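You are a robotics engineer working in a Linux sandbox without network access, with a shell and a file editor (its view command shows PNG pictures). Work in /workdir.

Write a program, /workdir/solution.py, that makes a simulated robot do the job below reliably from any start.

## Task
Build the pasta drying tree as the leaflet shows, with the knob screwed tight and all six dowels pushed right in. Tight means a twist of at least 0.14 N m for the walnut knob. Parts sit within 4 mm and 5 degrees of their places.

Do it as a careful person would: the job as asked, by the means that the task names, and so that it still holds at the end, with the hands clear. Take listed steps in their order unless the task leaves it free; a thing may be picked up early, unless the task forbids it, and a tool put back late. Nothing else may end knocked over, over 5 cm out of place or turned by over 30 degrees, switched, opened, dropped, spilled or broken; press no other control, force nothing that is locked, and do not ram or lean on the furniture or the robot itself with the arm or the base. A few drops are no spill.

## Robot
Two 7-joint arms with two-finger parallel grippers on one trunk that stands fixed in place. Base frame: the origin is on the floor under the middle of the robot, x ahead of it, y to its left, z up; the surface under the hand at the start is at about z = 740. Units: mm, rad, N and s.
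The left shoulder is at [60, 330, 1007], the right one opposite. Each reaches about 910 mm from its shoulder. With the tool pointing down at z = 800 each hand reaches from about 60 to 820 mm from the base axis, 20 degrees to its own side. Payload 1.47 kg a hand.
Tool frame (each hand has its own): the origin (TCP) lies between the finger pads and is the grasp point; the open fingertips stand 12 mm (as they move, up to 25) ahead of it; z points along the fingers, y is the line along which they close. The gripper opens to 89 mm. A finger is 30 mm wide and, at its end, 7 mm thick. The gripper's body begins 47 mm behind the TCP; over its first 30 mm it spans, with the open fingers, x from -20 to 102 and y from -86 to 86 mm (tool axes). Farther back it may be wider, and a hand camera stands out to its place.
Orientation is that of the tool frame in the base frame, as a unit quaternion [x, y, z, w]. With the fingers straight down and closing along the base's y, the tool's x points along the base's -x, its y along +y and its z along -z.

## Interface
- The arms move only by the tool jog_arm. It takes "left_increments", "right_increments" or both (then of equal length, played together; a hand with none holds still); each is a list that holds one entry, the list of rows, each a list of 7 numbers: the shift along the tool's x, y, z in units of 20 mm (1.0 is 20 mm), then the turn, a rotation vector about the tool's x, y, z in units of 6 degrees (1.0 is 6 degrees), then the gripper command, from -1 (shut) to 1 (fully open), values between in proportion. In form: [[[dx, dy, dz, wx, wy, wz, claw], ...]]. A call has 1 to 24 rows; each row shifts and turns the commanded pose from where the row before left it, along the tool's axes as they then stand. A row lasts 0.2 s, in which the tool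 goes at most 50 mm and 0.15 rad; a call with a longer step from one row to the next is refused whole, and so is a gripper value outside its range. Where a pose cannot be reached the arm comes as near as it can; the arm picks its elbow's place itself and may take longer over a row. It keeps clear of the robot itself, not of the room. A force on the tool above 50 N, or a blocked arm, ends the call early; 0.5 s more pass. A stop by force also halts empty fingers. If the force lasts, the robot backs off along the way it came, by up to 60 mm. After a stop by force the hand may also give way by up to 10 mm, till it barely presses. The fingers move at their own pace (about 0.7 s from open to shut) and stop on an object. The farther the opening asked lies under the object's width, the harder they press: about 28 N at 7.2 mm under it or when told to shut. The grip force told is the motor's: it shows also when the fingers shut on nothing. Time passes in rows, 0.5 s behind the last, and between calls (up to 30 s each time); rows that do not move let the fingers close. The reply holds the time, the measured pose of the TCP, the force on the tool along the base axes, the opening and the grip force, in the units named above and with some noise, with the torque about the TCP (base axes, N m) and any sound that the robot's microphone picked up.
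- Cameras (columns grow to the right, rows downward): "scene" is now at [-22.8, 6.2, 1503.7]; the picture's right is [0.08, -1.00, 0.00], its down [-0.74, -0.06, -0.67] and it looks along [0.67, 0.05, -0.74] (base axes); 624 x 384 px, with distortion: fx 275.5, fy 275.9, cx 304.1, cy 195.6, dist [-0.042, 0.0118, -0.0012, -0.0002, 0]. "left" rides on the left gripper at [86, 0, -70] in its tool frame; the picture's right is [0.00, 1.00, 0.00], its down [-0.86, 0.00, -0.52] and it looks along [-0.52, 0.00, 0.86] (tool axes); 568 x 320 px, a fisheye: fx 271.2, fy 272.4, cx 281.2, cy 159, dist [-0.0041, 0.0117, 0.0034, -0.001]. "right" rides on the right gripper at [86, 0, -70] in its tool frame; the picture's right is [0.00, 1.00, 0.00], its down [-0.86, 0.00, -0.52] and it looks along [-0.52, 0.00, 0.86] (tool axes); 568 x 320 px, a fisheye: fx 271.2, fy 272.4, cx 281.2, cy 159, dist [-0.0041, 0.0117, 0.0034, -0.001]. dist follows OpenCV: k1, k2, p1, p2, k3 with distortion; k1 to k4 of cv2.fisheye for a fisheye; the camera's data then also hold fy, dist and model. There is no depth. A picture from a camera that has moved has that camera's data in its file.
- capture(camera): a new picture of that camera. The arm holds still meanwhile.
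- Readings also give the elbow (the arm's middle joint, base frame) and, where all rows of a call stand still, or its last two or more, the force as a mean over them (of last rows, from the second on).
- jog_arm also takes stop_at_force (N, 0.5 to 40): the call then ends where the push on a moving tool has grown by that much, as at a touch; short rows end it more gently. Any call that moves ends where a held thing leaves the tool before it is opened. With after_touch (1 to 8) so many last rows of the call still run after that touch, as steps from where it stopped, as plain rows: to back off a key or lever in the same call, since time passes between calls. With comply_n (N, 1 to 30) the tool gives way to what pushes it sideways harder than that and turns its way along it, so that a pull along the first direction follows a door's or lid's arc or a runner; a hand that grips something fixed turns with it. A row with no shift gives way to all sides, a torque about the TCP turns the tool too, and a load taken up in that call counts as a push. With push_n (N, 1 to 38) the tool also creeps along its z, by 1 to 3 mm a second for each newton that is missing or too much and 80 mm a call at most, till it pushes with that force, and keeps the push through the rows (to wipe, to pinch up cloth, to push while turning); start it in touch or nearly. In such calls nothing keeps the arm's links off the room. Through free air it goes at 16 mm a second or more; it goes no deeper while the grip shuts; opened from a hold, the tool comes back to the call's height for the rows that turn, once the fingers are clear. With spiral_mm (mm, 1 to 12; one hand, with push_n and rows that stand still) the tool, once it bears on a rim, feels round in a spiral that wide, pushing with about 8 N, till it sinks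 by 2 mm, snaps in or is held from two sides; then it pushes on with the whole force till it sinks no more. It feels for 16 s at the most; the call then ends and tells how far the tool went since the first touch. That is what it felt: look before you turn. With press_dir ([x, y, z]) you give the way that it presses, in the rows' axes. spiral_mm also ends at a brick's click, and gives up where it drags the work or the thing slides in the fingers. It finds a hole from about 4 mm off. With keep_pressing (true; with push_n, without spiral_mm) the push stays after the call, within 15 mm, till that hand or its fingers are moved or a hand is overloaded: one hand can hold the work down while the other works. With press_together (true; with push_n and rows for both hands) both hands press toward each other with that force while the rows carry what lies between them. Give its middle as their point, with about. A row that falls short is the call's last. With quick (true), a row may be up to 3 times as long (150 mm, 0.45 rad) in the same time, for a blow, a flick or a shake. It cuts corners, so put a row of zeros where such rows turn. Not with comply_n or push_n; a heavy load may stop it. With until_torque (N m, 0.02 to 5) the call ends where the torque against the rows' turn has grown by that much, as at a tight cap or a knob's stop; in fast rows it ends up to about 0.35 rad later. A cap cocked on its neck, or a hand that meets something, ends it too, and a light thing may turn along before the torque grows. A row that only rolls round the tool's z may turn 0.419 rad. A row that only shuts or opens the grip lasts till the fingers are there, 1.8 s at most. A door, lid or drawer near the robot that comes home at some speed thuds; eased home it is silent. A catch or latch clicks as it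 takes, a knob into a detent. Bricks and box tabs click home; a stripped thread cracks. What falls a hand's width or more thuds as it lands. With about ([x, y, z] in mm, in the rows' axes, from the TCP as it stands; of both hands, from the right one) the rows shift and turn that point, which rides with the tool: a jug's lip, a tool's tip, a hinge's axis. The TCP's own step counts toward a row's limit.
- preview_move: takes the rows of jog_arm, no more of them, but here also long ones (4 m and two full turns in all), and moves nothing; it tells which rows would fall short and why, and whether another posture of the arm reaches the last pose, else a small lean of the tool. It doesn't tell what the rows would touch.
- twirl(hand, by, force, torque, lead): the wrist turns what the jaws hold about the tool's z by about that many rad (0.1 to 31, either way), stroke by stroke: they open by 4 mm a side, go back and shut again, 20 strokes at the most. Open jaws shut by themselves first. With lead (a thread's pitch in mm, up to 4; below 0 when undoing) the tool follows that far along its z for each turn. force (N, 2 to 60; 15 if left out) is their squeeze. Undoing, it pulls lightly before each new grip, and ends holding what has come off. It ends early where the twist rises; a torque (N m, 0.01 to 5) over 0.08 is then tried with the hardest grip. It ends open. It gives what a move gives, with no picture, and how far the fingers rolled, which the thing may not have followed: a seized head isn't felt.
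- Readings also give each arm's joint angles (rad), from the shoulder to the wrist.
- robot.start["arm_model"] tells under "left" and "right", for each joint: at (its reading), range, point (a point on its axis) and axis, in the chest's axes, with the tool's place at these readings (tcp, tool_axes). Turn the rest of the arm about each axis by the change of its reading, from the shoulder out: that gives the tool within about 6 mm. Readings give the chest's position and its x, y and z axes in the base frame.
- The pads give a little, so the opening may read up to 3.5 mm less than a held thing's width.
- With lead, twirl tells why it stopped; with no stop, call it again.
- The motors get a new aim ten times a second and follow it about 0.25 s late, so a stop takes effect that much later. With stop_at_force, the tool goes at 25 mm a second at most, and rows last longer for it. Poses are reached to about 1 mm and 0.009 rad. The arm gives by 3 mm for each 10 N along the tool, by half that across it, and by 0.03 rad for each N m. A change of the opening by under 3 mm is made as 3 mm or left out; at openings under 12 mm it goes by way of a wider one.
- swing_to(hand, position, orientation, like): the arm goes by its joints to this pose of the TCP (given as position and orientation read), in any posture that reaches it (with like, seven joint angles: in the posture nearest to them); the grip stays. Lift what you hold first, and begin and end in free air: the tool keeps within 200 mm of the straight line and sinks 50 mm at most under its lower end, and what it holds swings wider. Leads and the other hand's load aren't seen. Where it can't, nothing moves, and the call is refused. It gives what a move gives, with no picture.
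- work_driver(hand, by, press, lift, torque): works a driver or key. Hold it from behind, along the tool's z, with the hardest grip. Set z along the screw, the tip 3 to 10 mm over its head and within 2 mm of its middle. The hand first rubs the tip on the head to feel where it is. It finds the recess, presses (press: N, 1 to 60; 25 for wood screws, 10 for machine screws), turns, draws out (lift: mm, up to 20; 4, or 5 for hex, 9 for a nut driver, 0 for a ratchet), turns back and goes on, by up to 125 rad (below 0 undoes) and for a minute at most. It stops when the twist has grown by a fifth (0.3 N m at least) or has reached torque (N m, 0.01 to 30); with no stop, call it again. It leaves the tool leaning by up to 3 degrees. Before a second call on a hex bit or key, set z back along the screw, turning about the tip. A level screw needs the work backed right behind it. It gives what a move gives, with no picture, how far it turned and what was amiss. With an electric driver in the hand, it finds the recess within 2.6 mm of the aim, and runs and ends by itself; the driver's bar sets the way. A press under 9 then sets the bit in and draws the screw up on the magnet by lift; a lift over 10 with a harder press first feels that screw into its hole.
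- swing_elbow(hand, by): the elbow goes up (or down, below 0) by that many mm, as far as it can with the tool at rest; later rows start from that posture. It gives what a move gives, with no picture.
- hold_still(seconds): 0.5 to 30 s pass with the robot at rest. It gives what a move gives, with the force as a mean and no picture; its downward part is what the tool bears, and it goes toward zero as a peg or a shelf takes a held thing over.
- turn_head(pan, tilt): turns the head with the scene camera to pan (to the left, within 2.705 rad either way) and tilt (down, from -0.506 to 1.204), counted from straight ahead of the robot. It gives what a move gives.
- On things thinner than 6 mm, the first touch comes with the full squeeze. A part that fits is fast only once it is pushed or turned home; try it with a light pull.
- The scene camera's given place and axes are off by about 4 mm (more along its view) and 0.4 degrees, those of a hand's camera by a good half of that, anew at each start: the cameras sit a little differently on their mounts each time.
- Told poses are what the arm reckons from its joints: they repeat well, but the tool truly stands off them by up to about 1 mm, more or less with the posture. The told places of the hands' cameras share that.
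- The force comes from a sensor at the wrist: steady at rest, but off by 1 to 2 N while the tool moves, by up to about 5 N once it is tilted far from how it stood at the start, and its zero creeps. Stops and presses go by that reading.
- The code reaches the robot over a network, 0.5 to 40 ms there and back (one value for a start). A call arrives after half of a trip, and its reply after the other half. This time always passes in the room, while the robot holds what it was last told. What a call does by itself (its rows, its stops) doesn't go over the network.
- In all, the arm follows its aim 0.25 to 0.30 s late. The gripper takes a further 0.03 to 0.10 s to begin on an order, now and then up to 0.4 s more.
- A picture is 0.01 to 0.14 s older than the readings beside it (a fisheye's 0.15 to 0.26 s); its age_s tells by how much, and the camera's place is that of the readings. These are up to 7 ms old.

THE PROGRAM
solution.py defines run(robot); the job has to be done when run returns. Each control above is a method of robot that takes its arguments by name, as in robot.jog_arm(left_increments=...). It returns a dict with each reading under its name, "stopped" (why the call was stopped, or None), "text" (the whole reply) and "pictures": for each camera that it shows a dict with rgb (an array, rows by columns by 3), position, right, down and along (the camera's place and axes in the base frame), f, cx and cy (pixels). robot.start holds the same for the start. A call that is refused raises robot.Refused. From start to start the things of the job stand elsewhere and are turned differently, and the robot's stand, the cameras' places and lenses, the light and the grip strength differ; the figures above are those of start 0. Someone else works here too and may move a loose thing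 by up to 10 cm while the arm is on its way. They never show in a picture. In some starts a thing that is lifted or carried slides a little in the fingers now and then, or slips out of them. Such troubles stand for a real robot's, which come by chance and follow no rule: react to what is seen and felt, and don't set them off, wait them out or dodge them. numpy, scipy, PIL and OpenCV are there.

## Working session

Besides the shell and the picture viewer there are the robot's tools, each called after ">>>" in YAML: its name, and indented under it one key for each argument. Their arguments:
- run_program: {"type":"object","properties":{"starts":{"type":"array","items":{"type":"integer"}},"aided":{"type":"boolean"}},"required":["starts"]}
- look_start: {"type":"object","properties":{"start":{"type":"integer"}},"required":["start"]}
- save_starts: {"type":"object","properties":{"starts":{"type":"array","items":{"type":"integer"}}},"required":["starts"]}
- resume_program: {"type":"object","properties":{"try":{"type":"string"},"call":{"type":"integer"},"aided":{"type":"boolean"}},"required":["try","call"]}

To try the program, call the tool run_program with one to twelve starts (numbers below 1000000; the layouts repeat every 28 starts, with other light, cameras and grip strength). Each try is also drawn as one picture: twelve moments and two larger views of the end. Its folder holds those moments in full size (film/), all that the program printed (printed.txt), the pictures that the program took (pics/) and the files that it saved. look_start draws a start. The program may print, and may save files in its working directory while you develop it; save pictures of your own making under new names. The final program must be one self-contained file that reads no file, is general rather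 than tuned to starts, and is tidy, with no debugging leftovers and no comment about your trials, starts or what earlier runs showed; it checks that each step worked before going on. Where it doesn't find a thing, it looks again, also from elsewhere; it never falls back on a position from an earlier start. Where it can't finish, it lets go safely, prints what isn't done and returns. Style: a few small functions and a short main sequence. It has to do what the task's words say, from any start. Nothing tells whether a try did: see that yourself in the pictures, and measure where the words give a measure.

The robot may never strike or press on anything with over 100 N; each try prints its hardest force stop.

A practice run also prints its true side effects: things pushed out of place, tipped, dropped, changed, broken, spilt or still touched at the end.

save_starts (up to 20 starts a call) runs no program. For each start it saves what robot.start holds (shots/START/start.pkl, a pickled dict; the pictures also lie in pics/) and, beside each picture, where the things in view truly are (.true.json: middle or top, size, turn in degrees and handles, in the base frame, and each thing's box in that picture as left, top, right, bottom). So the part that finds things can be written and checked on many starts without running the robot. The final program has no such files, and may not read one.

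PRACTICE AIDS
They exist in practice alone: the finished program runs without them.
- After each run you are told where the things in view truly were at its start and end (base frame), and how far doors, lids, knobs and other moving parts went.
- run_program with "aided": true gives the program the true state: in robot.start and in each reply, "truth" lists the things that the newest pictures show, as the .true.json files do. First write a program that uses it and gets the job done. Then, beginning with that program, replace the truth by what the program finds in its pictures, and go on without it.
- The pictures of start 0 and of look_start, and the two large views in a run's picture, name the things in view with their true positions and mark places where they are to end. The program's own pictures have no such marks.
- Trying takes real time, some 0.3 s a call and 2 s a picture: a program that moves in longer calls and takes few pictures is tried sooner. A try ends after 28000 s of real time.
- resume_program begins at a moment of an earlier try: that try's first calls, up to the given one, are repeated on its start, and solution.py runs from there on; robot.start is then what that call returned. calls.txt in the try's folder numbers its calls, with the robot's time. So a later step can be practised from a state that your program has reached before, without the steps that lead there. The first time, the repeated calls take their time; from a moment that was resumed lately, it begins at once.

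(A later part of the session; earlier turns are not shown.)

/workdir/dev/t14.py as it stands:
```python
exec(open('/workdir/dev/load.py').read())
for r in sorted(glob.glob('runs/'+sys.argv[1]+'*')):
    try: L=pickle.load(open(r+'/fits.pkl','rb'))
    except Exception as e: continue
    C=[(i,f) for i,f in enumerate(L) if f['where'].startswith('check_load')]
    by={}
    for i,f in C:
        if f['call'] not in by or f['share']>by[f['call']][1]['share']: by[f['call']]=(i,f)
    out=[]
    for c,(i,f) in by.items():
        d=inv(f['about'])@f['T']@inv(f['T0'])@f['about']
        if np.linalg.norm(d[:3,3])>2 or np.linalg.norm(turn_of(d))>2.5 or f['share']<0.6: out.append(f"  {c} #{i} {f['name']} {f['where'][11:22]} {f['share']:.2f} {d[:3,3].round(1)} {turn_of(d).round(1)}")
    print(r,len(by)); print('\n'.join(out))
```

```bash
cd /workdir; for r in 17 20 0; do echo == $r; awk '/STEP 1/{f=1} /SEAT post/{exit} f' runs/025_start$r/log.txt | grep -v FIT | sed -e 's/foot [^;]*; //; s/; hub.*//' | cut -c1-150 | tail -n +9 | head -24; done; ls runs/007_start0 runs/008_start17; grep -c . runs/008_start17/printed.txt
```

```text
== 17
20    truth right post [590, -317, 753] 85/90
21 t32/1.9 jog_arm r grip<pick_up<take<push_on  [ 595.9 -258.2  768.3] F [-1.1  0.   3.3] M [-0.02, -0.06, -0.03] w 30.0  
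22 t34/2.4 jog_arm r go<pick_up<take<push_on  [ 594.8 -258.9  837.8] F [-0.4 -0.2 -1.2] M [0.09, -0.07, -0.03] w 30.0  
23    truth right post [590, -318, 822] 164/90
24 t36/2.2 swing_to r travel<hold_over<push_on  [ 687.9 -231.8  827.5] F [-0.1  0.  -1.1] M [0.06, 0.02, 0.0] w 30.0  
25 t38/1.5 swing_to r travel<hold_over<push_on  [ 737.1 -205.3  854.3] F [ 0.1  0.2 -1.1] M [0.01, 0.07, -0.03] w 30.0  
26 t39/1.9 swing_to r travel<hold_over<push_on  [ 729.2 -174.3  903.7] F [-0.1  0.5 -1.7] M [-0.02, -0.04, -0.09] w 29.6  
27 t40/1.2 hold_still r travel<hold_over<push_on  [ 729.5 -174.6  903.7] F [ 0.2  0.6 -1.6] M [-0.02, -0.03, -0.09] w 29.6  
28    truth right post [745, -175, 962] -4/1
29 t42/1.6 swing_to r travel<hold_over<push_on  [724.8 -84.7 910.5] F [-0.4  0.3 -1.5] M [0.0, -0.04, -0.07] w 29.6  
30 t43/1.5 swing_to r travel<hold_over<push_on  [679.5  -8.8 902.7] F [-0.2  0.4 -1.4] M [-0.01, -0.02, -0.07] w 29.6  
31 t44/1.1 hold_still r travel<hold_over<push_on  [679.7  -9.1 903.1] F [-0.9  0.2 -1.3] M [-0.01, -0.03, -0.11] w 29.6  
32    truth right post [691, 1, 961] 38/0
33 t46/1.6 jog_arm r go<hold_over<push_on  [679.5  -8.8 923.2] F [-0.6  0.7 -1.3] M [-0.03, -0.02, -0.14] w 29.6  
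34 t48/3.3 jog_arm r go<hold_over<push_on  [815.5 -55.2 923.8] F [-0.8  0.4 -1. ] M [-0.05, 0.01, -0.12] w 29.6  
35    truth right post [826, -46, 982] 32/0
36 t50/1.6 jog_arm r go<hold_over<push_on  [813.8 -55.5 909.1] F [-0.4  0.4 -1.2] M [-0.04, 0.0, -0.1] w 29.6  
37 t67/24.3 jog_arm r press<push_on {'push_n': 20, 'press_dir': [-0.97, -0.0, 0.24], 'spiral_mm': 4} [815.5 -54.4 898.9] F [1.8 0.1 7.2] M [0.06, -0.3
38 t68/1.7 hold_still r push_on  [815.5 -54.4 898.9] F [2.1 0.6 7.1] M [0.03, -0.32, -0.17] w 25.8  
== 20
20 t29/1.9 jog_arm r grip<pick_up<take<push_on  [ 493.7 -431.   867.4] F [ 0.1 -0.1 -0.2] M [0.02, 0.0, 0.0] w 50.1  
21 t30/1.5 jog_arm r go<pick_up<take<push_on  [ 495.5 -421.2  809.4] F [ 0.  -0.5  0. ] M [0.07, -0.01, 0.01] w 50.1  
22 t33/1.9 jog_arm r go<pick_up<take<push_on {'stop_at_force': 7} [ 495.8 -416.5  767.7] F [ 0.2 -0.1 -0.2] M [0.02, 0.03, 0.02] w 50.1  
23 t34/0.8 jog_arm r go<pick_up<take<push_on {'stop_at_force': 7} [ 495.9 -414.9  767.8] F [ 0.4 -0.1  0. ] M [0.02, 0.06, 0.02] w 50.1  
24    truth right post [487, -472, 753] 81/90
25 t36/1.9 jog_arm r grip<pick_up<take<push_on  [ 495.9 -414.9  768.2] F [-0.3 -0.2  0.2] M [0.01, 0.01, 0.01] w 30.0  
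26 t38/2.6 jog_arm r go<pick_up<take<push_on  [ 496.2 -415.   838.5] F [ 0.  -0.3 -1.2] M [0.1, -0.02, -0.02] w 30.0  
27    truth right post [487, -472, 824] -84/90
28 t40/2.2 swing_to r travel<hold_over<push_on  [ 527.6 -328.6 1010.8] F [-0.4 -0.2 -1. ] M [0.11, -0.05, 0.02] w 30.0  
29 t42/1.9 swing_to r travel<hold_over<push_on  [ 515.8 -256.  1038.7] F [ 0.5  0.  -1.8] M [0.02, -0.01, -0.03] w 30.0  
30 t44/2.4 swing_to r travel<hold_over<push_on  [ 507.1 -315.1  904.8] F [ 0.6 -0.1 -1.1] M [0.04, 0.03, -0.06] w 30.0  
31 t45/1.2 hold_still r travel<hold_over<push_on  [ 507.2 -315.   904.4] F [ 0.5  0.  -1.2] M [0.01, 0.02, -0.06] w 30.0  
32    truth right post [511, -325, 963] -60/5
33 t48/2.8 swing_to r travel<hold_over<push_on  [ 475.7 -141.5 1082.2] F [ 0.4 -0.1 -1.4] M [0.06, 0.03, -0.02] w 30.0  
34 t49/2.2 swing_to r travel<hold_over<push_on  [ 514.5 -193.9 1031.3] F [ 0.4 -0.6 -1.7] M [0.09, 0.01, 0.01] w 30.0  
35 t51/2.0 swing_to r travel<hold_over<push_on  [ 541.2 -243.4  903.1] F [ 0.6 -0.1 -1.8] M [-0.05, 0.01, -0.08] w 30.0  
36 t52/1.2 hold_still r travel<hold_over<push_on  [ 541.  -243.6  902.8] F [ 0.6  0.1 -1.7] M [-0.05, 0.02, -0.08] w 30.0  
37    truth right post [541, -255, 962] -85/4
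38 t53/1.5 jog_arm r go<hold_over<push_on  [ 540.2 -243.4  920.8] F [ 0.5 -0.4 -1.7] M [-0.03, 0.02, -0.07] w 29.7  
39 t56/3.2 jog_arm r go<hold_over<push_on  [ 672.  -304.2  921.3] F [ 0.5 -0.3 -1.7] M [-0.05, 0.02, -0.06] w 29.7  
40    truth right post [671, -314, 979] -93/4
41 t58/1.7 jog_arm r go<hold_over<push_on  [ 671.7 -304.1  903.7] F [ 0.4 -0.2 -1.6] M [-0.02, 0.01, -0.05] w 29.7  
42 t63/7.0 jog_arm r press<push_on {'push_n': 20, 'press_dir': [-0.99, 0.02, 0.17], 'spiral_mm': 4} [ 671.3 -303.4  893. ] F [ 0.3 -0.1  0.5] M [-0.01
43 t64/2.0 hold_still r push_on  [ 671.3 -303.4  893. ] F [ 0.7 -0.6 -0.2] M [-0.01, 0.03, -0.08] w 29.7  
== 0
20 t26/1.5 jog_arm r grip<pick_up<take<push_on  [ 638.3 -176.5  867.7] F [ 0.2  0.4 -0.2] M [-0.06, 0.02, 0.01] w 50.0  
21 t28/1.3 jog_arm r go<pick_up<take<push_on  [ 636.6 -167.3  809.3] F [-0.2  0.5  0.1] M [-0.07, -0.02, 0.0] w 50.0  
22 t30/2.3 jog_arm r go<pick_up<take<push_on {'stop_at_force': 7} [ 635.5 -160.5  767.7] F [0.2 0.  0.2] M [0.0, 0.04, 0.01] w 50.0  
23    truth right post [647, -217, 753] 102/90
24 t32/1.9 jog_arm r grip<pick_up<take<push_on  [ 635.4 -160.6  768.2] F [ 1.3 -0.1  2.3] M [0.02, 0.03, 0.01] w 30.0  
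25 t34/2.3 jog_arm r go<pick_up<take<push_on  [ 635.1 -161.2  837.7] F [ 0.  -0.1 -1.2] M [0.07, 0.02, 0.0] w 30.0  
26    truth right post [647, -217, 823] 30/90
27 t36/2.6 swing_to r travel<hold_over<push_on  [ 775.5 -228.   875.2] F [ 0.4  0.  -1.6] M [0.04, 0.08, 0.0] w 30.0  
28 t38/1.9 swing_to r travel<hold_over<push_on  [ 799.  -162.5  947.3] F [ 0.6 -0.5 -1. ] M [0.01, 0.11, 0.08] w 30.0  
29 t40/1.9 swing_to r travel<hold_over<push_on  [662.6 -81.6 908.4] F [ 0.7  0.  -0.6] M [-0.1, 0.09, 0.09] w 30.0  
30 t41/1.4 hold_still r travel<hold_over<push_on  [662.9 -81.6 908.9] F [ 0.6 -0.1 -0.5] M [-0.1, 0.09, 0.09] w 30.0  
31    truth right post [670, -69, 966] 60/0
32 t42/1.8 swing_to r travel<hold_over<push_on  [665.6  30.8 969. ] F [ 0.5  0.3 -0.2] M [-0.12, 0.1, 0.06] w 29.6  
33 t44/1.8 swing_to r travel<hold_over<push_on  [637.5 102.8 985.8] F [ 1.  -0.6 -0.5] M [-0.07, 0.09, 0.16] w 29.6  
34 t45/1.6 swing_to r travel<hold_over<push_on  [574.1 141.9 960.4] F [ 0.7 -0.3 -0.7] M [-0.03, 0.08, 0.1] w 29.6  
35 t46/2.3 swing_to r travel<hold_over<push_on  [475.4 143.1 905.5] F [ 0.7 -0.4 -0.8] M [-0.01, 0.1, 0.09] w 29.6  
36 t48/1.1 hold_still r travel<hold_over<push_on  [475.5 143.1 905.1] F [ 0.5 -0.4 -0.9] M [-0.01, 0.08, 0.08] w 29.6  
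37    truth right post [489, 148, 962] 30/0
38 t49/1.7 jog_arm r go<hold_over<push_on  [475.4 143.4 927.5] F [ 0.7 -0.1 -1. ] M [-0.01, 0.08, 0.05] w 29.6  
39 t52/2.8 jog_arm r go<hold_over<push_on  [584.5  51.7 928. ] F [ 0.5 -0.4 -1.1] M [0.0, 0.06, 0.08] w 29.6  
40    truth right post [598, 56, 984] 29/0
41 t53/1.6 jog_arm r go<hold_over<push_on  [584.7  51.3 913.2] F [ 0.7 -0.3 -1.1] M [0.0, 0.08, 0.08] w 29.6  
42 t71/25.2 jog_arm r press<push_on {'push_n': 20, 'press_dir': [-0.97, -0.0, 0.26], 'spiral_mm': 4} [584.7  54.1 901.4] F [-1.9 -5.4  8.8] M [-0.35, 
43 t72/2.0 hold_still r push_on  [584.7  54.1 901.4] F [-1.7 -5.4  8.6] M [-0.34, 0.13, 0.03] w 25.9  
runs/007_start0:
calls.txt
film
film.png
log.pkl
pics
printed.txt
solution.py

runs/008_start17:
calls.txt
film
film.png
log.pkl
pics
printed.txt
solution.py
1
```

```bash
cd /workdir; python dev/t14.py 025_start10; python dev/t14.py 025_start2 | head -30;  dev/lt 025_start2 96 273 | grep -v "FIT\|sighting" | sed -e 's/hub \[[^;]*; //' | cut -c1-230 | awk '$1>175' | head -70
```

```text
runs/025_start10 39
  26 #4 post pick_up<tak 0.75 [-1.8 -0.4  0.8] [0.2 0.1 0.2]
  57 #8 post pick_up<tak 1.00 [-2.4 -0.8  0.8] [0.3 0.2 0.2]
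  374 #148 dowel start_dowel 0.97 [-0.8 -0.2  2.5] [-0.  -0.7  0.1]
  377 #152 dowel start_dowel 0.87 [-1.3 -0.  -1.7] [-0.1  0.5  0. ]
  478 #221 dowel start_dowel 0.92 [ 0.2 -0.   2.3] [-0.  -0.3  0. ]
  481 #224 dowel start_dowel 0.84 [-1.2  0.3 -4.4] [-0.2  0.8  0. ]
  591 #301 dowel start_dowel 0.94 [ 0.1 -0.   2.1] [ 0.  -0.2 -0. ]
  594 #305 dowel start_dowel 0.97 [-0.2  0.2 -2.5] [-0.1  0.5 -0. ]
  830 #498 dowel start_dowel 0.82 [ 0.6  0.8 -3.1] [-0.4 -0.2 -0.2]
  957 #621 dowel start_dowel 0.83 [ 2.   0.1 -2. ] [-0.1 -1.  -0. ]
runs/025_start2 13
  27 #3 post pick_up<tak 1.00 [-1.9 -0.2  0.7] [0.1 0.3 0.1]
  39 #12 post hold_over<p 0.98 [-1.9 -0.   0.7] [-0.   0.2  0. ]
  94 #75 knob pick_up<tak 0.98 [-1.7  0.5  1.1] [-0.2  0.5  0. ]
runs/025_start20 22
  27 #17 post pick_up<tak 0.69 [-1.5 -0.7 -2.4] [ 0.2  7.5 -1. ]
  85 #38 post hold_over<p 0.60 [ -6.2   0.7 -10.6] [-0.2 -5.7  0.6]
  88 #41 post hold_over<p 0.95 [1.  0.9 3.3] [-0.1 -2.1  0.7]
176 t269/3.5 jog_arm r press<put_down<take<screw_knob {'push_n': 1.5, 'press_dir': [-0.86, 0.0, 0.5]} [ 559.8 -469.7  767.8] F [-1.2  0.4  3. ] M [-0.15, -0.14, -0.01] w 33.2  
177 t271/1.8 jog_arm r grip<let_go<put_down<take<screw_knob  [ 559.8 -469.6  767.8] F [-0.2  0.2 -1.4] M [-0.14, -0.15, -0.01] w 54.7  
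178 t273/1.7 jog_arm r go<let_go<put_down<take<screw_knob  [ 523.4 -432.7  838.3] F [-0.3  0.1 -1.2] M [-0.12, -0.15, 0.02] w 54.7  
179 t275/1.4 jog_arm r grip<open<pick_up<take<screw_knob  [ 523.4 -432.8  838.3] F [-0.2  0.  -1.4] M [-0.12, -0.16, 0.01] w 88.7  
185    truth right foot [625, -57, 772] -86/0; post [625, -57, 922] -27/0; knob [569, -479, 758] 36/0
186 t283/1.4 jog_arm r grip<pick_up<take<screw_knob  [ 569.  -479.2  875.7] F [-0.4  0.2  0.1] M [-0.03, -0.08, -0.01] w 60.0  
187 t284/1.2 jog_arm r go<pick_up<take<screw_knob  [ 568.7 -479.5  817. ] F [-0.5  0.4  0.2] M [-0.06, -0.09, 0.0] w 60.0  
188 t287/2.2 jog_arm r go<pick_up<take<screw_knob {'stop_at_force': 7} [ 569.4 -478.8  773.5] F [-0.4  0.3  0.1] M [-0.06, -0.08, 0.0] w 60.0  
189 t288/1.1 jog_arm r go<pick_up<take<screw_knob {'stop_at_force': 7} [ 570.5 -479.   773.7] F [-0.3  0.2  0. ] M [-0.04, -0.07, -0.01] w 60.0  
190    truth right foot [625, -57, 772] -86/0; post [625, -57, 922] -27/0; knob [569, -479, 758] 36/0
191 t290/2.2 jog_arm r grip<pick_up<take<screw_knob  [ 570.5 -479.   773.8] F [-0.3  0.5  0. ] M [-0.07, -0.05, 0.0] w 33.2  
192 t292/2.8 jog_arm r go<pick_up<take<screw_knob  [ 569.5 -479.3  843.9] F [-0.2  0.1 -0.4] M [-0.02, -0.05, -0.01] w 33.2  
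193    truth right foot [625, -57, 772] -86/0; post [625, -57, 922] -27/0; knob [568, -479, 828] 36/0
200    truth left foot [625, -57, 772] -86/0; post [625, -57, 922] -27/0; knob [558, -470, 788] 36/0
201 t306/6.4 jog_arm l go<slide_tree<screw_knob {'stop_at_force': 7} [625.1 -57.7 833.7] F [-0.3  0.3 -0.1] M [-0.03, 0.0, 0.03] w 88.7  
202 t307/1.7 jog_arm l go<slide_tree<screw_knob {'stop_at_force': 7} [624.5 -56.2 833.5] F [0.1 0.2 0. ] M [-0.01, 0.02, -0.01] w 88.7  
203 t309/3.0 jog_arm l grip<slide_tree<screw_knob  [624.5 -56.3 833.6] F [0.  0.3 0.1] M [-0.02, 0.02, -0.02] w 25.6  
204 t315/11.9 jog_arm l go<slide_tree<screw_knob  [ 527.7 -181.4  834.1] F [6.2 7.2 0.2] M [0.05, -0.15, -0.2] w 25.6  
205 t317/2.9 jog_arm l grip<open<slide_tree<screw_knob  [ 527.7 -181.6  833.9] F [0.  0.1 0. ] M [0.0, 0.02, 0.0] w 88.7  
206 t319/2.1 jog_arm l go<slide_tree<screw_knob  [ 453.9 -135.8  861.9] F [-0.2  0.   0.1] M [0.01, 0.01, 0.02] w 88.7  
207    truth left foot [521, -176, 772] -68/0; post [521, -176, 922] -8/0; knob [558, -470, 788] 37/0
216    truth right foot [521, -176, 772] -68/0; post [521, -176, 922] -8/0; knob [471, -212, 1132] 72/0
217 t334/2.8 jog_arm r go<hold_over<screw_knob  [ 522.3 -174.  1133.9] F [-0.5  0.   0.3] M [-0.01, -0.1, 0.0] w 33.2  
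218    truth right foot [521, -176, 772] -68/0; post [521, -176, 922] -8/0; knob [521, -175, 1118] 73/0
219 t335/1.9 jog_arm r go<hold_over<screw_knob  [ 522.4 -175.9 1117.2] F [-0.5  0.   0.2] M [0.0, -0.09, 0.0] w 33.2  
220 t338/3.4 jog_arm r press<screw_knob {'push_n': 6, 'press_dir': [0.02, 0.0, 1.0]} [ 522.4 -175.5 1109.8] F [-0.7  0.1  6. ] M [-0.04, 0.07, 0.0] w 33.2  
220 ## SEAT knob [0.1 0.1 6.5]
221 t378/45.3 twirl r screw_knob {'by': 10, 'force': 15, 'torque': 0.22, 'lead': 1.0} [ 523.  -175.  1108.7] F [-0.5  0.2 -0.2] M [-0.04, -0.08, 0.0] w 48.8  fingers rolled: 10.001 | strokes: 5
221 ## SEAT knob [ 0.3 -1.2  5.4]
222 t380/1.0 jog_arm r go<screw_knob  [ 521.6 -176.5 1109.1] F [-0.4 -0.1 -0.1] M [0.01, -0.07, -0.01] w 49.2  
223 t420/42.2 twirl r screw_knob {'by': 10, 'force': 15, 'torque': 0.22, 'lead': 1.0} [ 521.1 -176.2 1108.9] F [-0.3 -0.1  0.2] M [0.02, -0.05, -0.01] w 49.2  fingers rolled: 10.001 | strokes: 5
223 ## SEAT knob [ 1.4 -0.9  5.6]
224 t421/1.0 jog_arm r go<screw_knob  [ 521.2 -176.7 1108.9] F [-0.2  0.1  0.2] M [-0.01, -0.04, -0.02] w 49.2  
225 t463/43.3 twirl r screw_knob {'by': 10, 'force': 15, 'torque': 0.22, 'lead': 1.0} [ 521.5 -177.  1107.5] F [-0.3  0.   0. ] M [0.01, -0.05, 0.0] w 49.2  fingers rolled: 10.001 | strokes: 5
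225 ## SEAT knob [ 0.3 -0.2  4.2]
226 t464/1.0 jog_arm r go<screw_knob  [ 521.2 -176.1 1107.6] F [-0.2  0.  -0.2] M [0.0, -0.05, -0.01] w 49.2  
227 t510/53.3 twirl r screw_knob {'by': 10, 'force': 15, 'torque': 0.22, 'lead': 1.0} [ 521.1 -176.  1106.6] F [-0.6 -0.1  0.1] M [0.02, -0.11, 0.01] w 50.0 STOP the twist at the wrist rose to the torque asked 
227 ## SEAT knob [ 1.4 -0.1  3.3]
228 t578/80.3 twirl r screw_knob {'by': -31, 'force': 25, 'lead': -1.0} [ 522.1 -175.2 1109.3] F [-0.5 -0.3  0.1] M [0.03, -0.08, -0.01] w 48.8  fingers rolled: -15.708 | strokes: 6
229 t580/2.5 jog_arm r grip<screw_knob  [ 522.1 -175.3 1109.3] F [-0.4  0.   0.5] M [0.0, -0.07, -0.01] w 33.2  
230 t582/3.3 jog_arm r go<screw_knob {'stop_at_force': 8} [ 522.1 -175.3 1139.1] F [-0.3 -0.2 -2.7] M [0.05, -0.07, 0.0] w 33.2  
230 ## Setback: the knob does not run down its thread
231 t584/3.0 jog_arm l grip<let_go<free_hands  [ 329.9  620.  1080.1] F [-0.2  0.5  0.2] M [-0.06, 0.0, -0.03] w 88.7  
232 t586/2.6 jog_arm l go<let_go<free_hands  [ 308.5  598.7 1174.2] F [-0.2  0.5  0. ] M [-0.06, -0.02, -0.04] w 88.7  
237 t592/2.1 swing_to r travel<hover<survey  [ 613.5 -334.4 1072.7] F [-2.7  0.   2.2] M [0.15, 0.45, 0.05] w 33.2 STOP stopped (right hand): the force on the tool passed its limit at 54 N (the readings are fro
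237 ## Setback: the right arm was stopped: stopped (right hand): the force on the tool passed its limit at 54 N (the readings are from after the stop); the commanded pose is now the measured one
238 t594/2.0 jog_arm l grip<let_go<free_hands  [ 329.7  620.  1080.2] F [-0.4  0.5  0.1] M [-0.06, -0.04, -0.05] w 88.7  stops so far: 1, the hardest at 54 N
239 t596/2.8 jog_arm l go<let_go<free_hands  [ 308.2  598.9 1174.5] F [-0.3  0.4 -0.1] M [-0.04, -0.04, -0.04] w 88.7  stops so far: 1, the hardest at 54 N
240 t597/1.5 swing_to l travel<park<survey  [ 329.5  619.9 1079.5] F [-0.1  0.5  0. ] M [-0.06, -0.02, -0.03] w 88.7  stops so far: 1, the hardest at 54 N
242 t599/2.2 swing_to r travel<hover<survey  [ 620.5 -358.  1070.9] F [-2.3  0.1  2.5] M [0.21, 0.54, 0.08] w 33.6 STOP stopped (right hand): the force on the tool passed its limit at 61 N (the readings are fro
242 ## Setback: the right arm was stopped: stopped (right hand): the force on the tool passed its limit at 61 N (the readings are from after the stop); the commanded pose is now the measured one
243 t600/2.0 jog_arm l grip<let_go<free_hands  [ 330.4  619.8 1080. ] F [-0.6  0.4  0.3] M [-0.05, -0.06, -0.05] w 88.7  stops so far: 2, the hardest at 61 N
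244 t602/2.8 jog_arm l go<let_go<free_hands  [ 308.6  598.7 1174.4] F [-0.4  0.5  0. ] M [-0.05, -0.05, -0.05] w 88.7  stops so far: 2, the hardest at 61 N
245 t604/1.6 swing_to l travel<park<survey  [ 330.   620.5 1079.9] F [-0.3  0.5  0.3] M [-0.06, -0.02, -0.04] w 88.7  stops so far: 2, the hardest at 61 N
247 t606/2.0 swing_to r travel<hover<survey  [ 626.5 -386.9 1066.1] F [-3.  -0.1  2.4] M [0.26, 0.42, 0.14] w 34.4 STOP stopped (right hand): the force on the tool passed its limit at 78 N (the readings are fro
247 ## Setback: the right arm was stopped: stopped (right hand): the force on the tool passed its limit at 78 N (the readings are from after the stop); the commanded pose is now the measured one
248 t607/2.3 jog_arm l grip<let_go<free_hands  [ 330.   620.4 1080.5] F [-0.5  0.6  0. ] M [-0.07, -0.06, -0.06] w 88.7  stops so far: 3, the hardest at 78 N
249 t609/3.6 jog_arm l go<let_go<free_hands  [ 309.1  599.1 1175. ] F [-0.4  0.5  0.2] M [-0.07, -0.02, -0.05] w 88.7  stops so far: 3, the hardest at 78 N
250 t610/2.6 swing_to l travel<park<survey  [ 329.9  619.7 1079.8] F [-0.4  0.4  0.2] M [-0.04, -0.04, -0.05] w 88.7  stops so far: 3, the hardest at 78 N
252 t613/5.6 swing_to r travel<hover<survey  [ 633.  -421.5 1056.1] F [-1.1  0.   0.9] M [0.19, 0.13, 0.09] w 35.1 STOP stopped (right hand): the force on the tool passed its limit at 70 N (the readings are fro
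252 ## Setback: the right arm was stopped: stopped (right hand): the force on the tool passed its limit at 70 N (the readings are from after the stop); the commanded pose is now the measured one
253 t614/2.1 jog_arm l grip<let_go<free_hands  [ 329.6  620.1 1080.2] F [-0.5  0.6  0.1] M [-0.06, -0.05, -0.06] w 88.7  stops so far: 4, the hardest at 78 N
254 t616/3.0 jog_arm l go<let_go<free_hands  [ 308.5  598.7 1174.3] F [-0.2  0.5  0.1] M [-0.06, -0.02, -0.04] w 88.7  stops so far: 4, the hardest at 78 N
254 == STEP 4 clear_away cpu13 pic35
255 t617/2.0 swing_to l travel<park<clear_away  [ 329.7  619.8 1079.7] F [-0.5  0.2  0.3] M [-0.03, -0.04, -0.04] w 88.7  stops so far: 4, the hardest at 78 N
257 t620/2.9 swing_to r travel<hover<put_down<clear_away  [ 615.7 -455.3  924.2] F [ 0.3  0.6 -1.7] M [0.08, -0.1, -0.04] w 34.0  stops so far: 4, the hardest at 78 N
258 t621/2.3 swing_to r travel<hover<put_down<clear_away  [ 578.1 -467.4  834.5] F [-0.6  0.9  0.8] M [-0.12, -0.07, -0.01] w 0.0 STOP stopped (right hand): the held thing left the tool; the commanded pose is n
258 ## Setback: the knob has slipped out of the fingers
259 t623/1.2 jog_arm l grip<let_go<free_hands  [ 329.7  619.8 1080.1] F [-0.5  0.5  0.1] M [-0.06, -0.05, -0.06] w 88.7  stops so far: 4, the hardest at 78 N
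260 t625/1.6 jog_arm l go<let_go<free_hands  [ 308.6  598.7 1173.9] F [-0.6  0.5  0.1] M [-0.06, -0.07, -0.07] w 88.7  stops so far: 4, the hardest at 78 N
```

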